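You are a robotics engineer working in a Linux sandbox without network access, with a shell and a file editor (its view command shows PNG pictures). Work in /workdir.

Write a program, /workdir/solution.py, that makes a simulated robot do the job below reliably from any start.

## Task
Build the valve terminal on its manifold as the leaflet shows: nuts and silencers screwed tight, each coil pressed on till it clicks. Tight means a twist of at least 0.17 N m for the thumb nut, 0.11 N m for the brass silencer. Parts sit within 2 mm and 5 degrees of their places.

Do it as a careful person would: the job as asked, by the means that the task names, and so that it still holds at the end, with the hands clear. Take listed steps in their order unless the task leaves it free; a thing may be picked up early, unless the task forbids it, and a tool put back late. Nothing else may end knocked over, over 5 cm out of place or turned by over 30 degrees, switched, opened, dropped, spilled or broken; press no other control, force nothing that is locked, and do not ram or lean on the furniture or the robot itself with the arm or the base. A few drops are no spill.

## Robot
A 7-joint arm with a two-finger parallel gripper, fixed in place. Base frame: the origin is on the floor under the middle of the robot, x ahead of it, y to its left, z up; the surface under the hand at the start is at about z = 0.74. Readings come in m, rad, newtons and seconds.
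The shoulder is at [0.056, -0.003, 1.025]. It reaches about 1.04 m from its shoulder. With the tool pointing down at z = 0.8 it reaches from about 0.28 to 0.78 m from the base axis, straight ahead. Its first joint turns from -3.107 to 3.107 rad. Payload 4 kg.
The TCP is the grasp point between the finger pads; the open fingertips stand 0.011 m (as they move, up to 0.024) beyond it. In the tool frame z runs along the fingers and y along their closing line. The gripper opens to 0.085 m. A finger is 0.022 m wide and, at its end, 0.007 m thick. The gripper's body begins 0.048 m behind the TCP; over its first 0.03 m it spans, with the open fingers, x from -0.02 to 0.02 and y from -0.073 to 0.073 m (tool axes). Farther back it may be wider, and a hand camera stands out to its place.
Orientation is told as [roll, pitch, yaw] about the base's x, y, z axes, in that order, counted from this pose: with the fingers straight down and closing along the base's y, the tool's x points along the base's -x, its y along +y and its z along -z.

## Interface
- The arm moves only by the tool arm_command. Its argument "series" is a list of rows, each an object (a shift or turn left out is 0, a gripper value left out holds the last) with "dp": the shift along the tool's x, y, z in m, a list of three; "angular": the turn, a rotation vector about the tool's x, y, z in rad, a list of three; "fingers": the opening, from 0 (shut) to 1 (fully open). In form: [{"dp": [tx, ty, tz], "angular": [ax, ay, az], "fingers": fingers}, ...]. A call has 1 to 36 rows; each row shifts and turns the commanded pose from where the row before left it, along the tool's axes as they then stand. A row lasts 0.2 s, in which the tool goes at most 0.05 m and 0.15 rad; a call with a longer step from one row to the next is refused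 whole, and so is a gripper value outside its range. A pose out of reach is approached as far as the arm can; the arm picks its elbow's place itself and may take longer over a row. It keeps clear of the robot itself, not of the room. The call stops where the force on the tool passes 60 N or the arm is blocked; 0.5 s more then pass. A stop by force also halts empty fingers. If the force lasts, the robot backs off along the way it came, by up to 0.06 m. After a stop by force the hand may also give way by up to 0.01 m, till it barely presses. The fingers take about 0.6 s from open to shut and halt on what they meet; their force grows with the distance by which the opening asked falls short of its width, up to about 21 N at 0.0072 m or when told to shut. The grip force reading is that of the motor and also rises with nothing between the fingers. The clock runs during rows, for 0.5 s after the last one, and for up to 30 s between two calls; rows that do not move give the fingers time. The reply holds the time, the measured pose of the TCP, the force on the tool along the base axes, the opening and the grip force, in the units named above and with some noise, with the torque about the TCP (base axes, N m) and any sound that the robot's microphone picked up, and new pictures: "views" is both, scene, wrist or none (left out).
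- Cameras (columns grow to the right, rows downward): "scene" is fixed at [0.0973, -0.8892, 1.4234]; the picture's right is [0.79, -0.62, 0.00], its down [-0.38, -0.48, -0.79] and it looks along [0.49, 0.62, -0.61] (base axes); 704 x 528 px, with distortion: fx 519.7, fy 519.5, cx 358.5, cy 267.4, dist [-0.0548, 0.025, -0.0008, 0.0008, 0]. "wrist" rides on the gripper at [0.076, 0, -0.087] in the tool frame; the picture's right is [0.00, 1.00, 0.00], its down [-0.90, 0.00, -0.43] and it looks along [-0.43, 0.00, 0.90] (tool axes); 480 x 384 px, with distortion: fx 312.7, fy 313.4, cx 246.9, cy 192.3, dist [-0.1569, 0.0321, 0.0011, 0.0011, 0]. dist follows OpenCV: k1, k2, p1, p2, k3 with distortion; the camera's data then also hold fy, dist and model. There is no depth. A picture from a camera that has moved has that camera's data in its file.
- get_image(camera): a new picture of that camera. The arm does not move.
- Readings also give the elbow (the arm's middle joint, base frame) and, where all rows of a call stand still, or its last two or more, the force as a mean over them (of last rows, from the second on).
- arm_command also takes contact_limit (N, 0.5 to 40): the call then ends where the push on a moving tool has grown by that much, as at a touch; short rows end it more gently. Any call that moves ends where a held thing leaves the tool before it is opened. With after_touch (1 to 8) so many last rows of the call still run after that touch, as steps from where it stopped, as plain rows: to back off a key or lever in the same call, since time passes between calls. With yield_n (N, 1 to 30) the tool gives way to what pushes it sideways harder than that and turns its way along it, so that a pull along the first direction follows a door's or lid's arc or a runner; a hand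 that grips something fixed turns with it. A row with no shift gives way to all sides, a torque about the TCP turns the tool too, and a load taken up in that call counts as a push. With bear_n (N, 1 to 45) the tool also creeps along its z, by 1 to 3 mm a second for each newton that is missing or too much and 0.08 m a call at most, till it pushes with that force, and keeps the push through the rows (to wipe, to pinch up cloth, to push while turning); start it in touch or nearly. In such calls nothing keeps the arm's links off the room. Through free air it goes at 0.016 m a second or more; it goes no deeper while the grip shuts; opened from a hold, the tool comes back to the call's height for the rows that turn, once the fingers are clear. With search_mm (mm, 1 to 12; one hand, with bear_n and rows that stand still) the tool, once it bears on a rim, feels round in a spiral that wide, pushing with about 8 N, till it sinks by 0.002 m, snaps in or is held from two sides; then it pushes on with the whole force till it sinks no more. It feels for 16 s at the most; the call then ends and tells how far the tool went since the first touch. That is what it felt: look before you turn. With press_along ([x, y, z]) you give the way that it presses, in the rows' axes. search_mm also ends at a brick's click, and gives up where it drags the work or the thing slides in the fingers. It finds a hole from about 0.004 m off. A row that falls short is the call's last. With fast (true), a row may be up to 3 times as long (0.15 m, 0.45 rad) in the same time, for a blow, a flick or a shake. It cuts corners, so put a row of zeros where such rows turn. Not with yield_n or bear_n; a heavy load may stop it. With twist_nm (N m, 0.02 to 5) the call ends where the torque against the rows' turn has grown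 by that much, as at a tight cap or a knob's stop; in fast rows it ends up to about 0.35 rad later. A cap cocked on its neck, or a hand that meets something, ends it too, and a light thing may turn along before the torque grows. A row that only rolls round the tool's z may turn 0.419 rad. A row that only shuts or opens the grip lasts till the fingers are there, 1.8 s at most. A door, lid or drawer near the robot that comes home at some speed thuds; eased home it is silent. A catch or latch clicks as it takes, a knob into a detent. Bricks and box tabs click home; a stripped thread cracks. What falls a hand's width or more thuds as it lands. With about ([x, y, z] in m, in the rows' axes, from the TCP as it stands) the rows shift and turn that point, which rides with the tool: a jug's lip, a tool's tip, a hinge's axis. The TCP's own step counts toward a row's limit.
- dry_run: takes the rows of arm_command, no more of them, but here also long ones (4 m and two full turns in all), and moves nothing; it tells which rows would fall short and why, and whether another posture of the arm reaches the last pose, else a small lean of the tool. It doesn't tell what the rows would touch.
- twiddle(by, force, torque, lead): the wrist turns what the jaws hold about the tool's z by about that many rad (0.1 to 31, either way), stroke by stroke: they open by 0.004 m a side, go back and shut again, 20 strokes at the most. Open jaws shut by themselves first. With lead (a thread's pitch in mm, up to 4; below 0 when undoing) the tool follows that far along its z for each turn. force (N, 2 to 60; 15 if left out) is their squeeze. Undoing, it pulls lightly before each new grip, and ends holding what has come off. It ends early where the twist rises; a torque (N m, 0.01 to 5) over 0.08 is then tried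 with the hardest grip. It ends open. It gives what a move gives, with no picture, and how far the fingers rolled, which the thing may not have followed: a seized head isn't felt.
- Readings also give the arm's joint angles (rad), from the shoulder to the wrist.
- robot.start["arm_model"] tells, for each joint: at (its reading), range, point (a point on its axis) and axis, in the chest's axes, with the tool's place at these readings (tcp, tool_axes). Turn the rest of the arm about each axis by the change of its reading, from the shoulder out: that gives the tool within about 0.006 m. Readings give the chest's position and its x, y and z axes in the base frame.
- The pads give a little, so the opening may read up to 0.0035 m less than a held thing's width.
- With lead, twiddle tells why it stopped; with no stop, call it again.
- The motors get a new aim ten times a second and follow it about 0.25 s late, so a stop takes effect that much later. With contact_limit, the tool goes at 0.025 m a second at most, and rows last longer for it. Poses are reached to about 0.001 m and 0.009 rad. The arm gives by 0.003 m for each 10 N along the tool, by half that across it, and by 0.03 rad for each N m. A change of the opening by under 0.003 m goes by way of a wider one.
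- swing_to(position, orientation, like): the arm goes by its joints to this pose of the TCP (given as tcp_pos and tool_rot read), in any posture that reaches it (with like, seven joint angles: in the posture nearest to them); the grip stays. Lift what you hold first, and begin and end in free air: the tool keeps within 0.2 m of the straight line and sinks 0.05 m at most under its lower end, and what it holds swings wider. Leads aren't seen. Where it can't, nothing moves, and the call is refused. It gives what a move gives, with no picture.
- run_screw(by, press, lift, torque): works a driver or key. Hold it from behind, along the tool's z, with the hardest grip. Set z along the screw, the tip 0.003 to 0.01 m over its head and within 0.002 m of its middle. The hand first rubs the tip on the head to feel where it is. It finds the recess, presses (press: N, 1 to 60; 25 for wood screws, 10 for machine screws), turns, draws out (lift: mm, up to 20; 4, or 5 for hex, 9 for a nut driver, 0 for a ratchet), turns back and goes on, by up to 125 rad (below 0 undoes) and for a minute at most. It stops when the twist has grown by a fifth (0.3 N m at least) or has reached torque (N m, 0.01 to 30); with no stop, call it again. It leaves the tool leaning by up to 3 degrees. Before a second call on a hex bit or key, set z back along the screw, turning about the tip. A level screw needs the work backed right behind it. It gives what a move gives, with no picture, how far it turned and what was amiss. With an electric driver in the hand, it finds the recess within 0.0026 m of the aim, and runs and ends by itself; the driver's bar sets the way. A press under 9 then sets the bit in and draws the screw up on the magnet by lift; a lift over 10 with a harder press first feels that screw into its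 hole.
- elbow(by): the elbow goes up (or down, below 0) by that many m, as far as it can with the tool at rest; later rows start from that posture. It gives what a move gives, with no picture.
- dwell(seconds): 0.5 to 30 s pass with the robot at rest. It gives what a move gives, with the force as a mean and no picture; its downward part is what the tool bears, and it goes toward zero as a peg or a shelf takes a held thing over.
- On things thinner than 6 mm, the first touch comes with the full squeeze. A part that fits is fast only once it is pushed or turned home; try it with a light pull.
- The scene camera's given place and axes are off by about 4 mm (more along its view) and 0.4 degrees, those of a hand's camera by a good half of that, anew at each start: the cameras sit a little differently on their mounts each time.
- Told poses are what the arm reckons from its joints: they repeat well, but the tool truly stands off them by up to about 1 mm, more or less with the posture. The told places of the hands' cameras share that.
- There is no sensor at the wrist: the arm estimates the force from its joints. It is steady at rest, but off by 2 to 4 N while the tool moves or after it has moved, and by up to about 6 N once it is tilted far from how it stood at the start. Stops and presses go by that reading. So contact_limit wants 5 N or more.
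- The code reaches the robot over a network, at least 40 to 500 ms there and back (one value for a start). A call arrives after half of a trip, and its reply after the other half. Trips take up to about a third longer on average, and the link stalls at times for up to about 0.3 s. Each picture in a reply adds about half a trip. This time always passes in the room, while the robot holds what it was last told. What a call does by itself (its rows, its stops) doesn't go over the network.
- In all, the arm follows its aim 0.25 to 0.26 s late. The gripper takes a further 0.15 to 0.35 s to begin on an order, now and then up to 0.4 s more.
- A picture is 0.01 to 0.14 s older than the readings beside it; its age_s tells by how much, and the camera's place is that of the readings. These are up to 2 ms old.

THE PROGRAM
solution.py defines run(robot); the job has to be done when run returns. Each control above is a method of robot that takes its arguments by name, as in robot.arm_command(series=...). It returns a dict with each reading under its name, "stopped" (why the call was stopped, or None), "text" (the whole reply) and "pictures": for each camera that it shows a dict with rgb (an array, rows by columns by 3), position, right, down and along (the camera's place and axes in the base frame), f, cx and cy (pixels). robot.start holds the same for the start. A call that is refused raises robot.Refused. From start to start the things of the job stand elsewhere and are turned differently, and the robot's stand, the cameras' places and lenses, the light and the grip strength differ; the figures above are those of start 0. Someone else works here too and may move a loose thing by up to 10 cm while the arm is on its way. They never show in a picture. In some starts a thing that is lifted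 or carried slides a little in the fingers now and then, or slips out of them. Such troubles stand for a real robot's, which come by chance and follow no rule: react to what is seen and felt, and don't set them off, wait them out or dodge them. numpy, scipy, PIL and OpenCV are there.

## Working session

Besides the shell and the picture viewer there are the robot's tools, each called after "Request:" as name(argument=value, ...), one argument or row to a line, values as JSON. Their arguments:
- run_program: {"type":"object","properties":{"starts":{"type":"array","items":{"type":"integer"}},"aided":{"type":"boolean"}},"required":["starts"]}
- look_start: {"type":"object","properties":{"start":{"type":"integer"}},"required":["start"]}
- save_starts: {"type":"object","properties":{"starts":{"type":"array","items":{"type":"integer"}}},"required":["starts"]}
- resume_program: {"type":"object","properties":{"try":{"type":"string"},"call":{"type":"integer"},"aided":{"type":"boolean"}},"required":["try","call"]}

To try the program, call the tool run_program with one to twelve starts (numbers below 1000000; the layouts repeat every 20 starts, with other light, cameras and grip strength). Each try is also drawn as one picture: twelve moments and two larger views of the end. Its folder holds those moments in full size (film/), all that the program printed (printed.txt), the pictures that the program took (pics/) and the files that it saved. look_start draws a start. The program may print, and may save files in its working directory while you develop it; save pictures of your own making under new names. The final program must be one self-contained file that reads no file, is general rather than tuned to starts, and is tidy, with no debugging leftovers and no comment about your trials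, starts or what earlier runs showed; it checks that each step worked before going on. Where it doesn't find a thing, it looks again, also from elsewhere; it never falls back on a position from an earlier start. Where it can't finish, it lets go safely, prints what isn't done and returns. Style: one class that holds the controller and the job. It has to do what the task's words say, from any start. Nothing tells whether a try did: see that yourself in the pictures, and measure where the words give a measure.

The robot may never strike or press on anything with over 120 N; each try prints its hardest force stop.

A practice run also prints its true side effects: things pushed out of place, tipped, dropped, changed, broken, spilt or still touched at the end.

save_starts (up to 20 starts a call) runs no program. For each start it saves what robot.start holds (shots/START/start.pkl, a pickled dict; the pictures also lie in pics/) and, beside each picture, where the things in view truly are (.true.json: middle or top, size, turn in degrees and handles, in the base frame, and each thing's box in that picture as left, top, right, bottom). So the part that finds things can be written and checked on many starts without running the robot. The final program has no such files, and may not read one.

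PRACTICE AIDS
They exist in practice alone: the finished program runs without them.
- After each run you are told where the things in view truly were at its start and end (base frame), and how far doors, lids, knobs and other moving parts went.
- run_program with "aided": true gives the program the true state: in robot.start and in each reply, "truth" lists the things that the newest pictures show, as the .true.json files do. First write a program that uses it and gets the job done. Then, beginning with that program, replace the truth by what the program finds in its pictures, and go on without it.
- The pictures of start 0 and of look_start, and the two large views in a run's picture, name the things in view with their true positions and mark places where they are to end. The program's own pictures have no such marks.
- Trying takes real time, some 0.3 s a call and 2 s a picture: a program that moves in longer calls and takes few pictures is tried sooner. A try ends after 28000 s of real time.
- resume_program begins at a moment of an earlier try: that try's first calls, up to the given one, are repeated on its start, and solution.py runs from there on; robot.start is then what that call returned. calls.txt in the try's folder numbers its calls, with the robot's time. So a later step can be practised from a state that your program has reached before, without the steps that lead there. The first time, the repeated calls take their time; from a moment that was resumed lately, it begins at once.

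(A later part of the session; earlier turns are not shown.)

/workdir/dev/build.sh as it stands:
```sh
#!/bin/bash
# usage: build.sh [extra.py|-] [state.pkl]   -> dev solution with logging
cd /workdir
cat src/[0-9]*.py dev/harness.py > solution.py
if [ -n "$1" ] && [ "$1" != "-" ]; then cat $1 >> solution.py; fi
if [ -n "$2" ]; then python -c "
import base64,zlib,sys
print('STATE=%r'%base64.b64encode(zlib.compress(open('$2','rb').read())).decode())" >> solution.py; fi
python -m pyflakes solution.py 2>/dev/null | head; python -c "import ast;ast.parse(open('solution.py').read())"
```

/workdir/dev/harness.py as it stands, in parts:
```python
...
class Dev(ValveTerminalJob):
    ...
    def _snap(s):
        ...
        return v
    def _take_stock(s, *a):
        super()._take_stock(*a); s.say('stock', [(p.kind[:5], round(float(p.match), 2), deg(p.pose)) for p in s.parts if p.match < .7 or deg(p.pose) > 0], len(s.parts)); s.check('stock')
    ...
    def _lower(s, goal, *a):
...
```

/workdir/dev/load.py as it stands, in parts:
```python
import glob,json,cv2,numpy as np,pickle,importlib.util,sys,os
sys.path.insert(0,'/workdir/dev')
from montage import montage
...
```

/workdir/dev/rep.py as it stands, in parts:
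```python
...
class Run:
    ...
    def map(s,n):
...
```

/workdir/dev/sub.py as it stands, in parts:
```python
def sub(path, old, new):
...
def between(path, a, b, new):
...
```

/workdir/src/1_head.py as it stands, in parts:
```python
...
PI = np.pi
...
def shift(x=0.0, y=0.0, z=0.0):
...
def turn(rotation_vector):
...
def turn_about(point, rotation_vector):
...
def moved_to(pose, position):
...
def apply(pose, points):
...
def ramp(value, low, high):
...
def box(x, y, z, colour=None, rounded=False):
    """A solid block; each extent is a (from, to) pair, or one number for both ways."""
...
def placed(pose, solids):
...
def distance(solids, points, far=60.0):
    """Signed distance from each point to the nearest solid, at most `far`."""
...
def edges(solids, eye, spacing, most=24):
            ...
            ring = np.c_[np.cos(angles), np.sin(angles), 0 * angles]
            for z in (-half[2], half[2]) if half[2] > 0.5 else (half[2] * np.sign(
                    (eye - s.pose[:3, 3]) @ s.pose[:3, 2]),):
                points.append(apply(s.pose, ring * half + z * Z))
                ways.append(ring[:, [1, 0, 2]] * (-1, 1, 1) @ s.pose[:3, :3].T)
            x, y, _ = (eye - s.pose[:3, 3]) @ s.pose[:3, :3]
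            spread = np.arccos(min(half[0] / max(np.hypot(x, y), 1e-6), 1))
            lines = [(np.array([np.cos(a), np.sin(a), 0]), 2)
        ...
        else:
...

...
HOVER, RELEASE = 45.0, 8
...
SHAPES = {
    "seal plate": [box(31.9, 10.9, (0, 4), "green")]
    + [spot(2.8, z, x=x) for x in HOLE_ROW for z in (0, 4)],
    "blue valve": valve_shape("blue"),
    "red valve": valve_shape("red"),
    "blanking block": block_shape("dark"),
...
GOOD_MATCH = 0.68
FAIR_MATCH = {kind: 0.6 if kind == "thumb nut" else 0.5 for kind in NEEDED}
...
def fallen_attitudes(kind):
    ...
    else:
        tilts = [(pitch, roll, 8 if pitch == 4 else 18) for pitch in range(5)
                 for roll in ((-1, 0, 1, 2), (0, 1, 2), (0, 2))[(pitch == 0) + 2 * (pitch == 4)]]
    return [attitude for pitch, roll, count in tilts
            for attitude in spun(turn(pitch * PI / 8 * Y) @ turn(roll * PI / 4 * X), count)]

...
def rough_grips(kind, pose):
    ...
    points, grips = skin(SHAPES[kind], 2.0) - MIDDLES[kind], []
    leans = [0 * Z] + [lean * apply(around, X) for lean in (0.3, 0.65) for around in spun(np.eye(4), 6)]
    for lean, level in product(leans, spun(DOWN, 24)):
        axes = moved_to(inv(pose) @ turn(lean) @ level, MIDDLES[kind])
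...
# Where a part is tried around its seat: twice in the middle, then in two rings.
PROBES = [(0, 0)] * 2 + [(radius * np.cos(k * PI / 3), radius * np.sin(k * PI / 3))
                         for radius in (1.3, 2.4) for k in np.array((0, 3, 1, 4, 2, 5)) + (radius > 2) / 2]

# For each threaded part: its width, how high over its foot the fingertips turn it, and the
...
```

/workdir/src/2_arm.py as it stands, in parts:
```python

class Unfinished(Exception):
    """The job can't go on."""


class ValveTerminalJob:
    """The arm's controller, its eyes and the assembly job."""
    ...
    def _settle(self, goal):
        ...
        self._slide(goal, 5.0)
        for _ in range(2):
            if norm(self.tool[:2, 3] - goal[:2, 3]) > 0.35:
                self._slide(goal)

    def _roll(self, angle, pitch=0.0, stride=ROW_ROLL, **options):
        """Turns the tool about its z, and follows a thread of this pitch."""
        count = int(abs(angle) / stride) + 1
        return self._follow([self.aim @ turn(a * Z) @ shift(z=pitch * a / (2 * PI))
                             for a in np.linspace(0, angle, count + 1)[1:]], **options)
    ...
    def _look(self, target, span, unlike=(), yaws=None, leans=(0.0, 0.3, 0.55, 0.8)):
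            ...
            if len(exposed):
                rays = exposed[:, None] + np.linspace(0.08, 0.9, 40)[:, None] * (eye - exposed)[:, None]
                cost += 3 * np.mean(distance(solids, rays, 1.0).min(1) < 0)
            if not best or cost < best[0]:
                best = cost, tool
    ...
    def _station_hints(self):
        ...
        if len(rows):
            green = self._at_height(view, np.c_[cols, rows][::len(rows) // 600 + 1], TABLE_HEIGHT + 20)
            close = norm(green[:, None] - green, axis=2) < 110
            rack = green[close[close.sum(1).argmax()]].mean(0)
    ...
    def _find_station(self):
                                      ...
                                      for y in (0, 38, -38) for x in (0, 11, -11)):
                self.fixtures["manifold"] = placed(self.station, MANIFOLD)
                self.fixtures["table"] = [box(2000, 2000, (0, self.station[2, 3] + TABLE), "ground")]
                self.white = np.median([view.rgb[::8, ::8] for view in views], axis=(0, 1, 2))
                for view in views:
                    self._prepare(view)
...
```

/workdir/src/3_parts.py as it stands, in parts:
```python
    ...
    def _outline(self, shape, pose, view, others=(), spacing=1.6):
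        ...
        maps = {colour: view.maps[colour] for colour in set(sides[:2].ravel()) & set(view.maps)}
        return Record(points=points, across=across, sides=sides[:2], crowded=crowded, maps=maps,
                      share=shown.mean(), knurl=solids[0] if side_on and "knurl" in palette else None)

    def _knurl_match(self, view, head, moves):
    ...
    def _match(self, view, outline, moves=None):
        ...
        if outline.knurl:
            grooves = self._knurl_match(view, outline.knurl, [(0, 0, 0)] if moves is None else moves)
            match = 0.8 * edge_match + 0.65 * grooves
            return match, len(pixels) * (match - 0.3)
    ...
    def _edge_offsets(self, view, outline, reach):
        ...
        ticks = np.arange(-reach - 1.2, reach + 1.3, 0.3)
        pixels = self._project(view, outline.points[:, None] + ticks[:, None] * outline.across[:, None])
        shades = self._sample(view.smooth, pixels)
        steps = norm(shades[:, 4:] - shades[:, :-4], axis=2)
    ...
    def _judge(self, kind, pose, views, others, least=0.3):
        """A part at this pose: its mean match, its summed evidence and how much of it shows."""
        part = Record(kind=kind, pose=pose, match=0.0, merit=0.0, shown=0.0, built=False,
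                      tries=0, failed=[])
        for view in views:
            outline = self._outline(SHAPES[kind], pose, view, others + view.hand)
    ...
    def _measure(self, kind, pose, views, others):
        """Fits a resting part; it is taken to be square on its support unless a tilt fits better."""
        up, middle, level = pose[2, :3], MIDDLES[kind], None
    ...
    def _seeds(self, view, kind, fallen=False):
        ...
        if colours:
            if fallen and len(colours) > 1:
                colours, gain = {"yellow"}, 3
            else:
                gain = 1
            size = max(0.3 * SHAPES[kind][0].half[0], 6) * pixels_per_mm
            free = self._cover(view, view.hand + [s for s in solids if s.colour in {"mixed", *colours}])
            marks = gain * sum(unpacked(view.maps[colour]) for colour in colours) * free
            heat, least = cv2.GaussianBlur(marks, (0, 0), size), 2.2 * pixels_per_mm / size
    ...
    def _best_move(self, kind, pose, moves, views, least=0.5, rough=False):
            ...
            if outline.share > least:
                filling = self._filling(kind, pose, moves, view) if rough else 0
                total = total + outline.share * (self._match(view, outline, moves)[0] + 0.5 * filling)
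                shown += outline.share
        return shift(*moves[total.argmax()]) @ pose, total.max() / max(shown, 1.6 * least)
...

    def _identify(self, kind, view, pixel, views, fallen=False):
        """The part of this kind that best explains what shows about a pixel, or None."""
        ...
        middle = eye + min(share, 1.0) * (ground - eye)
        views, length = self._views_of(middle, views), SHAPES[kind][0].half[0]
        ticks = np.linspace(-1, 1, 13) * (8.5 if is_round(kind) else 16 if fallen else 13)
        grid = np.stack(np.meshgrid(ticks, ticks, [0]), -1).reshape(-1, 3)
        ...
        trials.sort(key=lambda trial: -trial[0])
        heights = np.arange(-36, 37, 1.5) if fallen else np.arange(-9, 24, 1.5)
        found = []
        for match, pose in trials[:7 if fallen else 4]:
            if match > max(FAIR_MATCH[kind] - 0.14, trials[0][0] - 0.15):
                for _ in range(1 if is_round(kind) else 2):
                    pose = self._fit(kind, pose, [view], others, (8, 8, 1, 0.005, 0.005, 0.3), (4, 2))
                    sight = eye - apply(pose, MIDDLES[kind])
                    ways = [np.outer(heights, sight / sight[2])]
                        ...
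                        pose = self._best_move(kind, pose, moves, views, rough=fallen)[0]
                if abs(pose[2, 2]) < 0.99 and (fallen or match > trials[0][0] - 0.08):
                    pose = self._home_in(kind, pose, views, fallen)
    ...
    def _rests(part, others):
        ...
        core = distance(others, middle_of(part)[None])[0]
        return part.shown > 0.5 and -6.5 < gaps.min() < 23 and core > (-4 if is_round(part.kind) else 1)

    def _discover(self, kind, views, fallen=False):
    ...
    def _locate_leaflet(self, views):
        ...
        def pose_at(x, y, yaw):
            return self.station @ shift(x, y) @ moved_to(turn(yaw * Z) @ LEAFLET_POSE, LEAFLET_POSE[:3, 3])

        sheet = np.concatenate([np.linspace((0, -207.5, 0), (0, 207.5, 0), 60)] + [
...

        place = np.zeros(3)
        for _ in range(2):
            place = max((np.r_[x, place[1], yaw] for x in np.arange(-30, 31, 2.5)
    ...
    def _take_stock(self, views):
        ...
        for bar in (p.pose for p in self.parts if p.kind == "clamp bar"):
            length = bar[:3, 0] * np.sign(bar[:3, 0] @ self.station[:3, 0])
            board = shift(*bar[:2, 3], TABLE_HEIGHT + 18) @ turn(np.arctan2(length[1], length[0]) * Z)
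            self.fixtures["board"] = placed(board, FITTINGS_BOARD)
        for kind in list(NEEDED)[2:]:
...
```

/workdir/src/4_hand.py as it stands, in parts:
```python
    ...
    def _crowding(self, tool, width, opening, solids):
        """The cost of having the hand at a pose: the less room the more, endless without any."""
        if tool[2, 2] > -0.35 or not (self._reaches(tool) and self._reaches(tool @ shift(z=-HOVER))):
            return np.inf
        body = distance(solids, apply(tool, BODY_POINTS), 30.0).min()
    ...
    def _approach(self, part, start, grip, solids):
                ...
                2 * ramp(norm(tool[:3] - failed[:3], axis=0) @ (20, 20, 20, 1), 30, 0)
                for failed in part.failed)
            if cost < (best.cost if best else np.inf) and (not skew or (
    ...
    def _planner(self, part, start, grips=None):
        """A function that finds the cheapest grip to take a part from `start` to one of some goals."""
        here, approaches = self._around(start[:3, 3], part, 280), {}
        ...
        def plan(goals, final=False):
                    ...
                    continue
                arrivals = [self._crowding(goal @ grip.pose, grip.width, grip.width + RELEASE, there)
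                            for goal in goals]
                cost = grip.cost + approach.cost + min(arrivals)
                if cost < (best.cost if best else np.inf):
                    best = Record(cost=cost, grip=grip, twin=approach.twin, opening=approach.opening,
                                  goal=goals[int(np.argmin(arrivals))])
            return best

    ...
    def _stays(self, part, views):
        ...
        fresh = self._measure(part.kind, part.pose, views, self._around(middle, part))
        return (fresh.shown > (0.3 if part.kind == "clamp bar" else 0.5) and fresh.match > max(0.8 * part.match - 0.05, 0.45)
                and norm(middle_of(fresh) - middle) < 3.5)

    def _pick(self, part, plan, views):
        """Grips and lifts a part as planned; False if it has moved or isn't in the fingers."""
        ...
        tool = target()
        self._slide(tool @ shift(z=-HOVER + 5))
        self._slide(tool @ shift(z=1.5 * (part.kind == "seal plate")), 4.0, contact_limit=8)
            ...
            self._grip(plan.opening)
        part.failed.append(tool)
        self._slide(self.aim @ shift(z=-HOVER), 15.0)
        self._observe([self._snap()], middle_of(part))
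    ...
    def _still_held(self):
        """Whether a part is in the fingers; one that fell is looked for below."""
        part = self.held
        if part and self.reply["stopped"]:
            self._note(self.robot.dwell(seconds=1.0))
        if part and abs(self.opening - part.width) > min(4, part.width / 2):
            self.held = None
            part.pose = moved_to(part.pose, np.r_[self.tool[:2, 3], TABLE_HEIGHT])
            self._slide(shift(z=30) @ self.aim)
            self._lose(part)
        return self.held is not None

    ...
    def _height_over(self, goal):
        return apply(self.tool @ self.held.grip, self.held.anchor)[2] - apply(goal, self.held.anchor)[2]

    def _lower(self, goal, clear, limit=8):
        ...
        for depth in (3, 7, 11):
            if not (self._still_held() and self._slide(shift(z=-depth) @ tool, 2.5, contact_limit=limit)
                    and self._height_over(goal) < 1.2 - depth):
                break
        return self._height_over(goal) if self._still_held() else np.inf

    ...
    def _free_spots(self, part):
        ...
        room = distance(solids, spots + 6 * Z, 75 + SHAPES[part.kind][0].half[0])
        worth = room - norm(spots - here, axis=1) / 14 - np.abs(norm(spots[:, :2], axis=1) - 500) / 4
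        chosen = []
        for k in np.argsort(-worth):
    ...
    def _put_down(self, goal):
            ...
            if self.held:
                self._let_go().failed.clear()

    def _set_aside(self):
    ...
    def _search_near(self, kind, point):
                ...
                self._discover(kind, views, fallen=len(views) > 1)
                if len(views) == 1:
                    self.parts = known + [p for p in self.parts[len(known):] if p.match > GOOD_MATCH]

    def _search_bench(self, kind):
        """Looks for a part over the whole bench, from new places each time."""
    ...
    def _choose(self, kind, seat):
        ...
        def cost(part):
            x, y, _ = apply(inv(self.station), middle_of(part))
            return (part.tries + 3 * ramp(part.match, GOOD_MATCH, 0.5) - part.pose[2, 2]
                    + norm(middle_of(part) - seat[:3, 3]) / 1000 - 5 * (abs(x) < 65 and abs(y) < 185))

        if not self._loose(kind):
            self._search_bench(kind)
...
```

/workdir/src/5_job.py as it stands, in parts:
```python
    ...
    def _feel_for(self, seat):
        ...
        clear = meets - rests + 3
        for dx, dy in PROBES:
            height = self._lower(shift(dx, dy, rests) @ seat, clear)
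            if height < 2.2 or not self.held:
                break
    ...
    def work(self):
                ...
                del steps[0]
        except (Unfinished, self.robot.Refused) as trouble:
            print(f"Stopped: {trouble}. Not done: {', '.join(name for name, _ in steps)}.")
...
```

```bash
cd /workdir; cp -r src dev/src_022; cat > /tmp/e.py <<'E'
import sys; sys.path.insert(0,'/workdir/dev')
from sub import *
sub(A,'''        self.held = None
        self.doubts = []
''','''        self.held = None
        self.failed_grips = []
        self.unseen_places = []
        self.doubts = []
''')
sub(P,'''        part = Record(kind=kind, pose=pose, match=0.0, merit=0.0, shown=0.0, built=False,
                      tries=0, failed=[])
''','''        part = Record(kind=kind, pose=pose, match=0.0, merit=0.0, shown=0.0, built=False, tries=0)
''')
sub(D,"for failed in part.failed)","for failed in self.failed_grips)")
between(D,'    def _pick(self, part, plan, views):','        self._slide(tool @ shift(z=-HOVER + 5))','''    def _last_look(self, part, views):
        """Measures a part once more from just above it; False if it seems to have been moved.

        A part that has been found anew at the same place is taken to be hidden from here.
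        """
        middle, view = middle_of(part), self._snap()
        if self._stays(part, [view]):
            others = self._around(middle, part)
            part.pose = self._measure(part.kind, part.pose, views + [view], others).pose
        elif all(norm(middle - place) > 4 for place in self.unseen_places):
            self.unseen_places.append(middle)
            self._observe([view], middle)
            return False
        return True

    def _pick(self, part, plan, views):
        """Grips and lifts a part as planned; False if it has moved or isn't in the fingers."""
        grip = plan.twin @ plan.grip.pose
        if not self._travel(part.pose @ grip @ shift(z=-HOVER), plan.opening):
            self.failed_grips.append(part.pose @ grip)
            return False
        if not self._last_look(part, views):
            return False
        tool = part.pose @ grip
''')
sub(D,"        part.failed.append(tool)\n","        self.failed_grips.append(tool)\n")
sub(D,"                self._let_go().failed.clear()\n","                self._let_go()\n")
E
python /tmp/e.py; cat dev/sub.py; sed -n '/def _last_look/,/def _still_held/p' src/4_hand.py; awk 'length>100{print FILENAME":"FNR": "length}' src/*.py; cat dev/sab.py
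```

```text
def sub(path, old, new):
    s=open(path).read(); assert s.count(old)==1, (path, old, s.count(old)); open(path,'w').write(s.replace(old,new))
def between(path, a, b, new):
    s=open(path).read(); assert s.count(a)==1,(a,s.count(a)); i=s.index(a); k=s.index(b,i+1); open(path,'w').write(s[:i]+new+s[k:])
H,A,P,D,J=['/workdir/src/'+n for n in ('1_head.py','2_arm.py','3_parts.py','4_hand.py','5_job.py')]
    def _last_look(self, part, views):
        """Measures a part once more from just above it; False if it seems to have been moved.

        A part that has been found anew at the same place is taken to be hidden from here.
        """
        middle, view = middle_of(part), self._snap()
        if self._stays(part, [view]):
            others = self._around(middle, part)
            part.pose = self._measure(part.kind, part.pose, views + [view], others).pose
        elif all(norm(middle - place) > 4 for place in self.unseen_places):
            self.unseen_places.append(middle)
            self._observe([view], middle)
            return False
        return True

    def _pick(self, part, plan, views):
        """Grips and lifts a part as planned; False if it has moved or isn't in the fingers."""
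        grip = plan.twin @ plan.grip.pose
        if not self._travel(part.pose @ grip @ shift(z=-HOVER), plan.opening):
            self.failed_grips.append(part.pose @ grip)
            return False
        if not self._last_look(part, views):
            return False
        tool = part.pose @ grip
        self._slide(tool @ shift(z=-HOVER + 5))
        self._slide(tool @ shift(z=1.5 * (part.kind == "seal plate")), 4.0, contact_limit=8)
        offset = (inv(tool) @ self.tool)[:3, 3]
        if offset[2] > (-1.5 if part.kind in FLAT_PARTS else -3.0):
            self._grip(0)
            if (1.5 if plan.grip.rough else plan.grip.width - 4.5) < self.opening < plan.grip.width + 2.5:
                offset = (inv(tool) @ self.tool)[:3, 3]
                self.held, part.width, part.anchor = part, self.opening, plan.grip.anchor
                part.grip = shift(-offset[0], 0, -offset[2]) @ inv(plan.grip.pose)
                self._slide(shift(z=28) @ self.aim, 8.0)
                return self._still_held()
            self._grip(plan.opening)
        self.failed_grips.append(tool)
        self._slide(self.aim @ shift(z=-HOVER), 15.0)
        self._observe([self._snap()], middle_of(part))
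        return False

    def _still_held(self):
src/1_head.py:350: 103
src/1_head.py:377: 104
src/1_head.py:447: 107
src/2_arm.py:281: 104
src/2_arm.py:377: 103
src/2_arm.py:405: 101
src/3_parts.py:53: 102
src/3_parts.py:83: 101
src/3_parts.py:103: 104
src/3_parts.py:178: 101
src/3_parts.py:236: 104
src/3_parts.py:277: 102
src/3_parts.py:315: 102
src/3_parts.py:319: 103
src/3_parts.py:341: 104
src/3_parts.py:422: 107
src/3_parts.py:443: 103
src/3_parts.py:461: 102
src/4_hand.py:6: 101
src/4_hand.py:41: 103
src/4_hand.py:55: 101
src/4_hand.py:59: 101
src/4_hand.py:80: 125
src/4_hand.py:112: 106
src/4_hand.py:169: 104
src/4_hand.py:179: 104
src/4_hand.py:199: 101
src/4_hand.py:292: 101
src/4_hand.py:309: 102


class Dropper(Proxy):
    drop = None
    def arm_command(s, **a):
        go = Proxy.__getattr__(s, 'arm_command'); rows = a['series']
        if s.drop is None or len(rows) < 3 or 'contact_limit' in a: return go(**a)
        rng, width = s.drop; s.drop = None
        k = int(rng.integers(max(len(rows) - 6, 0) if rng.random() < .5 else 0, len(rows) - 1))
        rows = [dict(r) for r in rows[:k + 3]]; rows[k]['fingers'] = min(1., (width + 12) / 85)
        go(series=rows); r = dict(go(series=[{'fingers': 0}])); r['stopped'] = 'dropped'
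        return r
class Sab(Dev):
    drops = 0
    def _carry(s, goal):
        p = s.held
        if s.budget > 0 and s.rng.random() < .6:
            s.budget -= 1; s.robot.drop = s.rng, p.width; s.event('DROP', p.kind)
        ok = super()._carry(goal); s.robot.drop = None
        return ok
    def guarded(s, f, kind, *a):
        s.budget = 1 + (kind in ('clamp bar', 'blanking block'))
        try: return f(*a)
        except Unfinished as e:
            s.event('FAIL', kind, e); s.fails.append(f'{s.robot.n} {e}')
            if s.held: s._set_aside()
            if 'found' in str(e): s.parts.append(Record(kind=kind, pose=shift(0, 3000, 0), built=True, match=0))
            else:
                bad = s._choose(kind, s.station); bad.built = True
    def _lay(s, kind, seat): s.guarded(super()._lay, kind, kind, seat)
    def _press_on(s, seat): s.guarded(super()._press_on, 'solenoid coil', seat)
    def _screw_on(s, kind, seat):
        def quick():
            s._let_go(s._place(kind, seat, s._start_thread)).built = True; s.check(kind)
        s.guarded(quick, kind)
    def _tighten(s, *a, **k): pass
    def _search_bench(s, kind):
        s.event('SEARCH', kind)
        views = s._survey(); s._observe(views); s._discover(kind, views, fallen=True)
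        if not s._loose(kind): raise Unfinished(f"no {kind} was found")
def run(robot):
    np.set_printoptions(precision=2, suppress=True, linewidth=200)
    j = Sab(Dropper(robot)); j.rng = np.random.default_rng(int(np.asarray(robot.start['pictures']['scene']['rgb']).sum()) + SEED); j.fails = []
    try: main(j)
    except BaseException: traceback.print_exc(file=__import__('sys').stdout); j.fails.append('CRASH')
    j.finish(); j.say('END', f'cpu {_time.process_time():.0f}'); print(' ' * 2600); print(j.fails, j.doubts, sum(e.count('DROP') for e in j.events), 'drops')
SEED = 1
```

```bash
cd /workdir; cat > /tmp/e.py <<'E'
import sys,re; sys.path.insert(0,'/workdir/dev')
from sub import *
# head
sub(H,'''    grips = []
    for spin, (i, aside), (k, depth), pitch in product(
            spins, enumerate(asides), enumerate(depths), np.arange(-steepest, steepest + 1) * PI / 12):
''','''    grips, pitches = [], np.arange(-steepest, steepest + 1) * PI / 12
    for spin, (i, aside), (k, depth), pitch in product(
            spins, enumerate(asides), enumerate(depths), pitches):
''')
sub(H,'''    leans = [0 * Z] + [lean * apply(around, X) for lean in (0.3, 0.65) for around in spun(np.eye(4), 6)]
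''','''    leans = [0 * Z] + [lean * apply(way, X) for lean in (0.3, 0.65) for way in spun(np.eye(4), 6)]
''')
sub(H,'''PROBES = [(0, 0)] * 2 + [(radius * np.cos(k * PI / 3), radius * np.sin(k * PI / 3))
                         for radius in (1.3, 2.4) for k in np.array((0, 3, 1, 4, 2, 5)) + (radius > 2) / 2]
''','''PROBES = [0 * X] * 2 + [apply(turn((first + k) * PI / 3 * Z), radius * X)
                        for radius, first in ((1.3, 0), (2.4, 0.5)) for k in (0, 3, 1, 4, 2, 5)]
''')
sub(J,'''        for dx, dy in PROBES:
            height = self._lower(shift(dx, dy, rests) @ seat, clear)
''','''        for probe in PROBES:
            height = self._lower(shift(*probe + rests * Z) @ seat, clear)
''')
sub(H,'''            for z in (-half[2], half[2]) if half[2] > 0.5 else (half[2] * np.sign(
                    (eye - s.pose[:3, 3]) @ s.pose[:3, 2]),):
                points.append(apply(s.pose, ring * half + z * Z))
                ways.append(ring[:, [1, 0, 2]] * (-1, 1, 1) @ s.pose[:3, :3].T)
            x, y, _ = (eye - s.pose[:3, 3]) @ s.pose[:3, :3]
''','''            x, y, z = (eye - s.pose[:3, 3]) @ s.pose[:3, :3]
            for end in (-1, 1) if half[2] > 0.5 else (np.sign(z),):
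                points.append(apply(s.pose, (ring + end * Z) * half))
                ways.append(ring[:, [1, 0, 2]] * (-1, 1, 1) @ s.pose[:3, :3].T)
''')
sub(H,'''    else:
        tilts = [(pitch, roll, 8 if pitch == 4 else 18) for pitch in range(5)
                 for roll in ((-1, 0, 1, 2), (0, 1, 2), (0, 2))[(pitch == 0) + 2 * (pitch == 4)]]
''','''    else:
        tilts = ([(0, roll, 18) for roll in (0, 1, 2)]
                 + [(pitch, roll, 18) for pitch in (1, 2, 3) for roll in (-1, 0, 1, 2)]
                 + [(4, roll, 8) for roll in (0, 2)])
''')
# arm
sub(A,'''class Unfinished(Exception):
    """The job can't go on."""


''','')
for f in (A,P,D,J):
    s=open(f).read().replace('raise Unfinished(','raise RuntimeError('); open(f,'w').write(s)
sub(J,'except (Unfinished, self.robot.Refused) as trouble:','except (RuntimeError, self.robot.Refused) as trouble:')
sub(A,'''                rays = exposed[:, None] + np.linspace(0.08, 0.9, 40)[:, None] * (eye - exposed)[:, None]
                cost += 3 * np.mean(distance(solids, rays, 1.0).min(1) < 0)
''','''                rays = exposed + np.linspace(0.08, 0.9, 40)[:, None, None] * (eye - exposed)
                cost += 3 * np.mean(distance(solids, rays, 1.0).min(0) < 0)
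''')
sub(A,'''            green = self._at_height(view, np.c_[cols, rows][::len(rows) // 600 + 1], TABLE_HEIGHT + 20)
''','''            pixels = np.c_[cols, rows][::len(rows) // 600 + 1]
            green = self._at_height(view, pixels, TABLE_HEIGHT + 20)
''')
sub(A,'''                self.fixtures["manifold"] = placed(self.station, MANIFOLD)
                self.fixtures["table"] = [box(2000, 2000, (0, self.station[2, 3] + TABLE), "ground")]
''','''                self.fixtures["manifold"] = placed(self.station, MANIFOLD)
                table = self.station[2, 3] + TABLE
                self.fixtures["table"] = [box(2000, 2000, (0, table), "ground")]
''')
# parts
sub(P,'''        return Record(points=points, across=across, sides=sides[:2], crowded=crowded, maps=maps,
                      share=shown.mean(), knurl=solids[0] if side_on and "knurl" in palette else None)
''','''        knurl = solids[0] if side_on and "knurl" in palette else None
        return Record(points=points, across=across, sides=sides[:2], crowded=crowded, maps=maps,
                      share=shown.mean(), knurl=knurl)
''')
sub(P,'''            grooves = self._knurl_match(view, outline.knurl, [(0, 0, 0)] if moves is None else moves)
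''','''            grooves = self._knurl_match(view, outline.knurl, [0 * Z] if moves is None else moves)
''')
sub(P,'''        pixels = self._project(view, outline.points[:, None] + ticks[:, None] * outline.across[:, None])
''','''        crossings = outline.points[:, None] + ticks[:, None] * outline.across[:, None]
        pixels = self._project(view, crossings)
''')
sub(P,'''"""Fits a resting part; it is taken to be square on its support unless a tilt fits better."""''','''"""Fits a resting part, as square on its support unless a tilt fits better."""''')
sub(P,'''            if fallen and len(colours) > 1:
                colours, gain = {"yellow"}, 3
            else:
                gain = 1
''','''            colours, gain = ({"yellow"}, 3) if fallen and len(colours) > 1 else (colours, 1)
''')
sub(P,'''            free = self._cover(view, view.hand + [s for s in solids if s.colour in {"mixed", *colours}])
''','''            alike = [s for s in solids if s.colour in {"mixed", *colours}]
            free = self._cover(view, view.hand + alike)
''')
sub(P,'''                filling = self._filling(kind, pose, moves, view) if rough else 0
                total = total + outline.share * (self._match(view, outline, moves)[0] + 0.5 * filling)
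''','''                filling = 0.5 * self._filling(kind, pose, moves, view) if rough else 0
                total = total + outline.share * (self._match(view, outline, moves)[0] + filling)
''')
between(P,'''        heights = np.arange(-36, 37, 1.5) if fallen''','''                if abs(pose[2, 2]) < 0.99 and (fallen''','''        found = []
        for match, pose in trials[:7 if fallen else 4]:
            if match > max(FAIR_MATCH[kind] - 0.14, trials[0][0] - 0.15):
                for _ in range(1 if is_round(kind) else 2):
                    pose = self._triangulate(kind, pose, view, views, others, fallen)
''')
sub(P,'''    def _identify(self, kind, view, pixel, views, fallen=False):''','''    def _triangulate(self, kind, pose, view, views, others, fallen):
        """Fits a pose in one view, then slides it along the line of sight to suit all views."""
        pose = self._fit(kind, pose, [view], others, (8, 8, 1, 0.005, 0.005, 0.3), (4, 2))
        sight = view.pose[:3, 3] - apply(pose, MIDDLES[kind])
        heights = np.arange(-36, 37, 1.5) if fallen else np.arange(-9, 24, 1.5)
        ways = [np.outer(heights, sight / sight[2])]
        if not is_round(kind):
            play = 0.6 * SHAPES[kind][0].half[0]
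            ways.append(np.outer(np.arange(-play, play, 1.5), pose[:3, 0]))
        for moves in ways:
            pose = self._best_move(kind, pose, moves, views, rough=fallen)[0]
        return pose

    def _identify(self, kind, view, pixel, views, fallen=False):''')
sub(P,'''        views, length = self._views_of(middle, views), SHAPES[kind][0].half[0]
''','''        views = self._views_of(middle, views)
''')
sub(P,'''        return part.shown > 0.5 and -6.5 < gaps.min() < 23 and core > (-4 if is_round(part.kind) else 1)
''','''        least_core = -4 if is_round(part.kind) else 1
        return part.shown > 0.5 and -6.5 < gaps.min() < 23 and core > least_core
''')
sub(P,'''            return self.station @ shift(x, y) @ moved_to(turn(yaw * Z) @ LEAFLET_POSE, LEAFLET_POSE[:3, 3])
''','''            turned = turn_about(LEAFLET_POSE[:3, 3], yaw * Z) @ LEAFLET_POSE
            return self.station @ shift(x, y) @ turned
''')
between(P,'''        place = np.zeros(3)
''','''    def _take_stock''','''        y = 0.0
        for _ in range(2):
            x, y, yaw = max(product(np.arange(-30, 31, 2.5), [y], np.arange(-0.09, 0.091, 0.015)),
                            key=support)
            x, y, yaw = max(product([x], np.arange(-120, 121, 2.0), [yaw]), key=support)
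        self.fixtures["leaflet"] = placed(pose_at(x, y, yaw), LEAFLET)

''')
sub(P,'''            length = bar[:3, 0] * np.sign(bar[:3, 0] @ self.station[:3, 0])
            board = shift(*bar[:2, 3], TABLE_HEIGHT + 18) @ turn(np.arctan2(length[1], length[0]) * Z)
''','''            x, y, _ = bar[:3, 0] * np.sign(bar[:3, 0] @ self.station[:3, 0])
            board = shift(*bar[:2, 3], TABLE_HEIGHT + 18) @ turn(np.arctan2(y, x) * Z)
''')
# hand
sub(D,'''        if tool[2, 2] > -0.35 or not (self._reaches(tool) and self._reaches(tool @ shift(z=-HOVER))):
''','''        if tool[2, 2] > -0.35 or not all(map(self._reaches, (tool, tool @ shift(z=-HOVER)))):
''')
sub(D,'''"""A function that finds the cheapest grip to take a part from `start` to one of some goals."""''','''"""A function that finds the cheapest grip to take a part from `start` to one of its goals."""''')
sub(D,'''"""A function that finds the cheapest grip to take a part from `start` to one of its goals."""''','''"""Gives a function that plans the cheapest grip from `start` to one of some goals."""''')
sub(D,'''                arrivals = [self._crowding(goal @ grip.pose, grip.width, grip.width + RELEASE, there)
                            for goal in goals]
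''','''                opened = grip.width + RELEASE
                arrivals = [self._crowding(goal @ grip.pose, grip.width, opened, there)
                            for goal in goals]
''')
sub(D,'''                    best = Record(cost=cost, grip=grip, twin=approach.twin, opening=approach.opening,
                                  goal=goals[int(np.argmin(arrivals))])
''','''                    best = Record(cost=cost, grip=grip, goal=goals[int(np.argmin(arrivals))],
                                  twin=approach.twin, opening=approach.opening)
''')
sub(D,'''        return (fresh.shown > (0.3 if part.kind == "clamp bar" else 0.5) and fresh.match > max(0.8 * part.match - 0.05, 0.45)
                and norm(middle_of(fresh) - middle) < 3.5)
''','''        return (fresh.shown > (0.3 if part.kind == "clamp bar" else 0.5)
                and fresh.match > max(0.8 * part.match - 0.05, 0.45)
                and norm(middle_of(fresh) - middle) < 3.5)
''')
sub(D,'''            if (1.5 if plan.grip.rough else plan.grip.width - 4.5) < self.opening < plan.grip.width + 2.5:
''','''            narrowest = 1.5 if plan.grip.rough else plan.grip.width - 4.5
            if narrowest < self.opening < plan.grip.width + 2.5:
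''')
sub(D,'''        return apply(self.tool @ self.held.grip, self.held.anchor)[2] - apply(goal, self.held.anchor)[2]
''','''        part = self.held
        return apply(self.tool @ part.grip, part.anchor)[2] - apply(goal, part.anchor)[2]
''')
sub(D,'''            if not (self._still_held() and self._slide(shift(z=-depth) @ tool, 2.5, contact_limit=limit)
                    and self._height_over(goal) < 1.2 - depth):
''','''            if not (self._still_held()
                    and self._slide(shift(z=-depth) @ tool, 2.5, contact_limit=limit)
                    and self._height_over(goal) < 1.2 - depth):
''')
sub(D,'''        worth = room - norm(spots - here, axis=1) / 14 - np.abs(norm(spots[:, :2], axis=1) - 500) / 4
''','''        awkward = np.abs(norm(spots[:, :2], axis=1) - 500)
        worth = room - norm(spots - here, axis=1) / 14 - awkward / 4
''')
sub(D,'''                if len(views) == 1:
                    self.parts = known + [p for p in self.parts[len(known):] if p.match > GOOD_MATCH]
''','''                if len(views) == 1:
                    found = self.parts[len(known):]
                    self.parts = known + [part for part in found if part.match > GOOD_MATCH]
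''')
sub(D,'''            x, y, _ = apply(inv(self.station), middle_of(part))
            return (part.tries + 3 * ramp(part.match, GOOD_MATCH, 0.5) - part.pose[2, 2]
                    + norm(middle_of(part) - seat[:3, 3]) / 1000 - 5 * (abs(x) < 65 and abs(y) < 185))
''','''            x, y, _ = apply(inv(self.station), middle_of(part))
            on_manifold = abs(x) < 65 and abs(y) < 185
            return (part.tries + 3 * ramp(part.match, GOOD_MATCH, 0.5) - part.pose[2, 2]
                    + norm(middle_of(part) - seat[:3, 3]) / 1000 - 5 * on_manifold)
''')
s=open('/workdir/dev/sab.py').read().replace('Unfinished','RuntimeError'); open('/workdir/dev/sab.py','w').write(s)
E
python /tmp/e.py; awk 'length>100{print FILENAME":"FNR": "length": "$0}' src/*.py; grep -n Unfinished src/*.py dev/*.py | head; cat src/[0-9]*.py > /tmp/s.py; python -m pyflakes /tmp/s.py; cat dev/stock.py; grep -n "failed" dev/harness.py dev/rep.py dev/why2.py
```

```text
"""Replays the first survey of saved tries and compares the stock with the try's own."""
from rep import *
import os
for name in sys.argv[1:]:
    r=Run(name); j=r.j; st=pickle.load(open(sorted(glob.glob(r.dir+'/state*.pkl'),key=lambda f:int(f.split('state')[-1][:-4]))[0],'rb'))
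    n=int(sorted(glob.glob(r.dir+'/state*.pkl'),key=lambda f:int(f.split('state')[-1][:-4]))[0].split('state')[-1][:-4])
    V=[r.view(s['n']) for s in r.snaps if s['n']<=n]
    c=json.load(open(r.dir+'/pics/000_scene.json')); c=c.get('camera',c); c['rgb']=cv2.imread(r.dir+'/pics/000_scene.png')[...,::-1].copy()
    j.robot=R(start={'pictures':{'scene':c}}); j.fixtures={k:v for k,v in j.fixtures.items() if k not in('rack','board')}; j.parts=[]; t=time.time()
    j._take_stock(V)
    same=lambda p,q:p.kind==q.kind and np.linalg.norm(S.middle_of(p)-S.middle_of(q))<2
    print(name,len(j.parts),len(st['parts']),round(time.time()-t),'new',[desc(p) for p in j.parts if not any(same(p,q) for q in st['parts'])],'gone',[desc(q) for q in st['parts'] if not any(same(p,q) for p in j.parts)],flush=True)
dev/rep.py:19:        s.j.parts=[R(**p,tries=0,failed=[],merit=0,shown=1) for p in s.snaps[s.index(n)]['parts']]; return s.j
python3.13: No module named pyflakes
```

```bash
cd /workdir/dev; export OMP_NUM_THREADS=1 OPENBLAS_NUM_THREADS=1; timeout 500 python stock.py 022_start41 022_start56 022_start43 2>&1 | cut -c1-400; cd ..; dev/build.sh; python - <<'E'
import ast,builtins
src=open('/tmp/s.py').read(); t=ast.parse(src)
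names={n.id for n in ast.walk(t) if isinstance(n,ast.Name) and isinstance(n.ctx,ast.Load)}
attrs={n.attr for n in ast.walk(t) if isinstance(n,ast.Attribute)}
for n in t.body:
    if isinstance(n,ast.FunctionDef) and n.name not in names: print('unused',n.name)
    if isinstance(n,ast.Assign):
        for x in ast.walk(n.targets[0]):
            if isinstance(x,ast.Name) and x.id not in names: print('unused',x.id)
    if isinstance(n,ast.ClassDef):
        defs={m.name for m in n.body if isinstance(m,ast.FunctionDef)}
        print('unused methods',defs-attrs); print('undefined',{a for a in attrs if a.startswith('_')}-defs)
stored={n.id for n in ast.walk(t) if isinstance(n,ast.Name) and isinstance(n.ctx,ast.Store)}|{a.arg for n in ast.walk(t) if isinstance(n,ast.arguments) for a in n.args+n.kwonlyargs+[x for x in (n.vararg,n.kwarg) if x]}|{n.name for n in ast.walk(t) if isinstance(n,(ast.FunctionDef,ast.ClassDef,ast.ExceptHandler))}|{(a.asname or a.name) for n in ast.walk(t) if isinstance(n,(ast.Import,ast.ImportFrom)) for a in n.names}
print('unknown',names-stored-set(dir(builtins)))
E
```

```text
022_start41 19 19 36 new [] gone []
022_start56 19 19 42 new [] gone []
022_start43 19 19 34 new [] gone []
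unused methods {'__init__'}
undefined set()
unused run
unknown set()
```

Request:
run_program(
  starts=[60,64,68,71,72,77,78,79,62,65,61,76],
)

```text
start 60: the program ran to its end; ended at 1317 s after 715 calls; force stops 0; side effects: none; picture: runs/023_start60/film.png
truly, at the start (base frame, m): seal plate middle [0.679, -0.097, 0.758], turned -90.0 degrees; seal plate middle [0.679, -0.14, 0.758], turned -90.0 degrees; seal plate middle [0.679, -0.183, 0.758], turned -90.0 degrees; seal plate middle [0.679, -0.226, 0.758], turned -90.0 degrees; seal plate middle [0.679, -0.269, 0.758], turned -90.0 degrees; blue valve middle [0.383, -0.09, 0.763], turned 145.0 degrees; red valve middle [0.398, 0.128, 0.763], turned -47.0 degrees; blanking block middle [0.447, 0.034, 0.757], turned 105.0 degrees; blue valve middle [0.767, 0.162, 0.763], turned 152.0 degrees; red valve middle [0.493, 0.113, 0.771], turned 125.0 degrees; clamp bar middle [0.595, -0.412, 0.762], turned 0.0 degrees; thumb nut middle [0.754, -0.572, 0.749], turned 130.0 degrees; thumb nut middle [0.497, -0.553, 0.757], turned -93.0 degrees; solenoid coil middle [0.786, -0.407, 0.753], turned 131.0 degrees; solenoid coil middle [0.644, -0.337, 0.753], turned -137.0 degrees; solenoid coil middle [0.33, -0.326, 0.753], turned 37.0 degrees
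truly, at the end (base frame, m): seal plate middle [0.56, -0.114, 0.776], turned -90.0 degrees; seal plate middle [0.56, -0.152, 0.776], turned -90.0 degrees; seal plate middle [0.56, -0.19, 0.776], turned -90.0 degrees; blue valve middle [0.56, -0.114, 0.801], turned -90.0 degrees; red valve middle [0.56, -0.266, 0.801], turned -90.0 degrees; blanking block middle [0.56, -0.19, 0.791], turned 90.0 degrees; blue valve middle [0.56, -0.228, 0.801], turned -90.0 degrees; red valve middle [0.56, -0.152, 0.801], turned -90.0 degrees; clamp bar middle [0.549, -0.19, 0.808], turned -90.0 degrees; thumb nut middle [0.55, -0.08, 0.82], turned -45.0 degrees; thumb nut middle [0.55, -0.3, 0.821], turned 171.0 degrees; solenoid coil middle [0.579, -0.266, 0.818], turned -152.0 degrees; solenoid coil middle [0.579, -0.114, 0.817], turned -110.0 degrees; solenoid coil middle [0.579, -0.152, 0.817], turned 31.0 degrees; solenoid coil middle [0.579, -0.228, 0.818], turned 95.0 degrees; brass silencer middle [0.578, -0.042, 0.788], turned 93.0 degrees
                                                                                                                                                                                                                                                                                                                                                                                                                                                                                                                                                                                                                                                                                                                                                                                                                                                                                                                                                                                                                                                                                                                                                                                                                                                                                                                                                                                                  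                                                                                                                                                                                                                                                                                                                                                                                                                                                                                                                                                                                                                                                                                                                                                                                                                                                                                                                                                                                                                                                                                                                  
513 NOPICK solenoid coil; 713 HOME [-0.9  1.1 -0.9  1.   0.8  1.4  0.5]  [] 19

start 64: the program ran to its end; ended at 1306 s after 734 calls; force stops 0; side effects: none; picture: runs/023_start64/film.png
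truly, at the start (base frame, m): seal plate middle [0.691, 0.134, 0.758], turned -87.0 degrees; seal plate middle [0.694, 0.091, 0.758], turned -87.0 degrees; seal plate middle [0.696, 0.048, 0.758], turned -87.0 degrees; seal plate middle [0.699, 0.005, 0.758], turned -87.0 degrees; seal plate middle [0.701, -0.038, 0.758], turned -87.0 degrees; blue valve middle [0.433, 0.321, 0.763], turned -143.0 degrees; red valve middle [0.655, 0.511, 0.763], turned -107.0 degrees; blanking block middle [0.482, 0.433, 0.761], turned -102.0 degrees; blue valve middle [0.792, 0.411, 0.763], turned 84.0 degrees; red valve middle [0.686, 0.253, 0.763], turned 110.0 degrees; clamp bar middle [0.595, -0.112, 0.762], turned 0.0 degrees; thumb nut middle [0.592, -0.262, 0.757], turned -31.0 degrees; thumb nut middle [0.639, -0.196, 0.757], turned -167.0 degrees; solenoid coil middle [0.793, -0.245, 0.753], turned 75.0 degrees; solenoid coil middle [0.42, -0.269, 0.753], turned 93.0 degrees; solenoid coil middle [0.798, -0.201, 0.753], turned -118.0 degrees
truly, at the end (base frame, m): seal plate middle [0.56, 0.186, 0.776], turned -90.0 degrees; seal plate middle [0.56, 0.148, 0.776], turned -90.0 degrees; seal plate middle [0.56, 0.11, 0.776], turned -90.0 degrees; seal plate middle [0.56, 0.072, 0.776], turned -90.0 degrees; seal plate middle [0.56, 0.035, 0.776], turned 90.0 degrees; blue valve middle [0.56, 0.186, 0.801], turned -90.0 degrees; red valve middle [0.56, 0.034, 0.801], turned -90.0 degrees; blanking block middle [0.56, 0.11, 0.791], turned -90.0 degrees; blue valve middle [0.56, 0.073, 0.801], turned -90.0 degrees; red valve middle [0.56, 0.148, 0.801], turned -90.0 degrees; clamp bar middle [0.55, 0.111, 0.808], turned 90.0 degrees; thumb nut middle [0.55, 0.22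, 0.821], turned -56.0 degrees; thumb nut middle [0.55, 0.0, 0.821], turned -145.0 degrees; solenoid coil middle [0.579, 0.034, 0.817], turned 68.0 degrees; solenoid coil middle [0.579, 0.148, 0.817], turned -165.0 degrees; solenoid coil middle [0.579, 0.072, 0.817], turned 27.0 degrees
                                                                                                                                                                                                                                                                                                                                                                                                                                                                                                                                                                                                                                                                                                                                                                                                                                                                                                                                                                                                                                                                                                                                                                                                                                                                                                                                                                                                                                                                                                                                                                                                                                                                                                                                                                                                                                                                                                                                                                                                                                                                                                                                                                                                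                                                                                                                                                                                                                                                                                              
358 NOPICK thumb nut; 496 NOCLICK; 539 NOCLICK; 732 HOME [-0.6  1.  -1.1  1.5  0.9  1.3  0.3]  [] 19

start 68: the program ran to its end; ended at 1323 s after 741 calls; force stops 0; side effects: none; picture: runs/023_start68/film.png
truly, at the start (base frame, m): seal plate middle [0.692, 0.288, 0.758], turned -94.0 degrees; seal plate middle [0.689, 0.246, 0.758], turned -94.0 degrees; seal plate middle [0.686, 0.203, 0.758], turned -94.0 degrees; seal plate middle [0.683, 0.16, 0.758], turned -94.0 degrees; seal plate middle [0.68, 0.117, 0.758], turned -94.0 degrees; blue valve middle [0.468, 0.561, 0.771], turned -35.0 degrees; red valve middle [0.662, 0.39, 0.763], turned 88.0 degrees; blanking block middle [0.379, 0.327, 0.753], turned 15.0 degrees; blue valve middle [0.548, 0.517, 0.771], turned 19.0 degrees; red valve middle [0.761, 0.538, 0.763], turned -102.0 degrees; clamp bar middle [0.595, -0.012, 0.762], turned 0.0 degrees; thumb nut middle [0.704, 0.049, 0.749], turned -67.0 degrees; thumb nut middle [0.384, 0.176, 0.749], turned -49.0 degrees; solenoid coil middle [0.774, -0.124, 0.753], turned 55.0 degrees; solenoid coil middle [0.486, -0.139, 0.761], turned 19.0 degrees; solenoid coil middle [0.809, -0.062, 0.753], turned 40.0 degrees
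truly, at the end (base frame, m): seal plate middle [0.56, 0.248, 0.776], turned -90.0 degrees; seal plate middle [0.56, 0.21, 0.776], turned -90.0 degrees; seal plate middle [0.56, 0.172, 0.776], turned -90.0 degrees; seal plate middle [0.56, 0.134, 0.776], turned -90.0 degrees; blue valve middle [0.56, 0.172, 0.801], turned -91.0 degrees; red valve middle [0.56, 0.248, 0.801], turned -90.0 degrees; blanking block middle [0.56, 0.21, 0.791], turned 90.0 degrees; blue valve middle [0.56, 0.286, 0.801], turned -90.0 degrees; red valve middle [0.56, 0.134, 0.801], turned -90.0 degrees; clamp bar middle [0.55, 0.211, 0.808], turned 90.0 degrees; thumb nut middle [0.55, 0.1, 0.821], turned -178.0 degrees; thumb nut middle [0.55, 0.32, 0.821], turned 33.0 degrees; solenoid coil middle [0.579, 0.172, 0.818], turned -179.0 degrees; solenoid coil middle [0.579, 0.286, 0.818], turned 32.0 degrees; solenoid coil middle [0.579, 0.134, 0.818], turned -120.0 degrees; solenoid coil middle [0.579, 0.248, 0.818], turned -50.0 degrees
                                                                                                                                                                                                                                                                                                                                                                                                                                                                                                                                                                                                                                                                                                                                                                                                                                                                                                                                                                                                                                                                                                                                                                                                                                                                                                                                                                                                                     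                                                                                                                                                                                                                                                                                                                                                                                                                                                                                                                                                                                                                                                                                                                                                                                                                                                                                                                                                                                                                                                                                                            
46 STOCK 20; 739 HOME [-0.5  1.  -1.2  1.5  0.9  1.3  0.3]  [] 19

start 71: the program ran to its end; ended at 1506 s after 808 calls; force stops 0; side effects: none; picture: runs/023_start71/film.png
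truly, at the start (base frame, m): seal plate middle [0.68, 0.275, 0.758], turned -86.0 degrees; seal plate middle [0.683, 0.232, 0.758], turned -86.0 degrees; seal plate middle [0.686, 0.189, 0.758], turned -86.0 degrees; seal plate middle [0.689, 0.146, 0.758], turned -86.0 degrees; seal plate middle [0.692, 0.103, 0.758], turned -86.0 degrees; blue valve middle [0.615, 0.609, 0.768], turned -67.0 degrees; red valve middle [0.697, 0.377, 0.763], turned 180.0 degrees; blanking block middle [0.455, 0.279, 0.753], turned 108.0 degrees; blue valve middle [0.482, 0.397, 0.768], turned -114.0 degrees; red valve middle [0.816, 0.452, 0.763], turned 5.0 degrees; clamp bar middle [0.615, -0.006, 0.762], turned 0.0 degrees; thumb nut middle [0.476, -0.151, 0.752], turned 92.0 degrees; thumb nut middle [0.405, 0.185, 0.749], turned 133.0 degrees; solenoid coil middle [0.476, 0.231, 0.751], turned 71.0 degrees; solenoid coil middle [0.488, 0.154, 0.751], turned -90.0 degrees; solenoid coil middle [0.47, -0.058, 0.751], turned 90.0 degrees
truly, at the end (base frame, m): seal plate middle [0.56, 0.286, 0.776], turned -90.0 degrees; seal plate middle [0.56, 0.248, 0.776], turned -90.0 degrees; seal plate middle [0.56, 0.21, 0.776], turned -90.0 degrees; seal plate middle [0.56, 0.134, 0.776], turned -90.0 degrees; blue valve middle [0.56, 0.172, 0.801], turned -90.0 degrees; red valve middle [0.56, 0.248, 0.801], turned -90.0 degrees; blanking block middle [0.56, 0.21, 0.791], turned 90.0 degrees; blue valve middle [0.56, 0.286, 0.801], turned -90.0 degrees; red valve middle [0.56, 0.134, 0.801], turned -90.0 degrees; clamp bar middle [0.549, 0.211, 0.808], turned 90.0 degrees; thumb nut middle [0.55, 0.32, 0.82], turned -56.0 degrees; thumb nut middle [0.55, 0.1, 0.821], turned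 10.0 degrees; solenoid coil middle [0.579, 0.248, 0.817], turned 166.0 degrees; solenoid coil middle [0.579, 0.172, 0.818], turned -84.0 degrees; solenoid coil middle [0.579, 0.134, 0.818], turned -174.0 degrees; solenoid coil middle [0.579, 0.286, 0.817], turned 165.0 degrees
                                                                                                                                                                                                                                                                                                                                                                                                                                                                                                                                                                                                                                                                                                                                                                                                                                                                                                                                                                                                                                                                                                                                                                                                                                                                                                                                                                                                                                                                                                                                                                                                                                                                                                                                                                                                                                                                                                                                                                                                                                                                                                                                                                                                         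                                                                                                                                                                                                                                                                     
231 HIGH blue valve 2.8; 569 NOCLICK; 618 NOCLICK; 662 NOCLICK; 806 HOME [-0.5  1.  -1.2  1.5  1.   1.3  0.2]  [] 19

start 72: the program ran to its end; ended at 1452 s after 733 calls; force stops 0; side effects: none; picture: runs/023_start72/film.png
truly, at the start (base frame, m): seal plate middle [0.687, 0.28, 0.758], turned -89.0 degrees; seal plate middle [0.688, 0.237, 0.758], turned -89.0 degrees; seal plate middle [0.688, 0.194, 0.758], turned -89.0 degrees; seal plate middle [0.689, 0.151, 0.758], turned -89.0 degrees; seal plate middle [0.69, 0.108, 0.758], turned -89.0 degrees; blue valve middle [0.585, 0.623, 0.763], turned 124.0 degrees; red valve middle [0.459, 0.318, 0.763], turned -141.0 degrees; blanking block middle [0.681, 0.36, 0.753], turned 133.0 degrees; blue valve middle [0.634, 0.485, 0.771], turned -151.0 degrees; red valve middle [0.529, 0.415, 0.771], turned -121.0 degrees; clamp bar middle [0.595, -0.012, 0.762], turned 0.0 degrees; thumb nut middle [0.503, -0.053, 0.757], turned -38.0 degrees; thumb nut middle [0.335, 0.01, 0.749], turned -144.0 degrees; solenoid coil middle [0.765, -0.201, 0.753], turned -101.0 degrees; solenoid coil middle [0.473, -0.149, 0.761], turned -86.0 degrees; solenoid coil middle [0.661, 0.051, 0.753], turned 42.0 degrees
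truly, at the end (base frame, m): seal plate middle [0.56, 0.286, 0.776], turned -90.0 degrees; seal plate middle [0.56, 0.248, 0.776], turned -90.0 degrees; seal plate middle [0.56, 0.21, 0.776], turned -90.0 degrees; seal plate middle [0.56, 0.173, 0.776], turned -90.0 degrees; seal plate middle [0.56, 0.134, 0.776], turned -90.0 degrees; blue valve middle [0.56, 0.172, 0.801], turned -89.0 degrees; red valve middle [0.559, 0.249, 0.801], turned -90.0 degrees; blanking block middle [0.56, 0.21, 0.791], turned 90.0 degrees; blue valve middle [0.56, 0.286, 0.801], turned -90.0 degrees; red valve middle [0.56, 0.135, 0.801], turned -90.0 degrees; clamp bar middle [0.55, 0.21, 0.808], turned 90.0 degrees; thumb nut middle [0.55, 0.1, 0.822], turned 55.0 degrees; thumb nut middle [0.55, 0.32, 0.82], turned 1.0 degrees; solenoid coil middle [0.579, 0.173, 0.818], turned 179.0 degrees; solenoid coil middle [0.578, 0.249, 0.818], turned -12.0 degrees; solenoid coil middle [0.579, 0.286, 0.817], turned 38.0 degrees
                                                                                                                                                                                                                                                                                                                                                                                                                                                                                                                                                                                                                                                                                                                                                                                                                                                                                                                                                                                                                                                                                                                                                                                                                                                                                                                                                                                                                               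                                                                                                                                                                                                                                                                                                                                                                                                                                                                                                                                                                                                                                                                                                                                                                                                                                                                                                                                                                                                                                                                                                               
731 HOME [-0.5  1.  -1.2  1.5  1.   1.3  0.3]  [] 19

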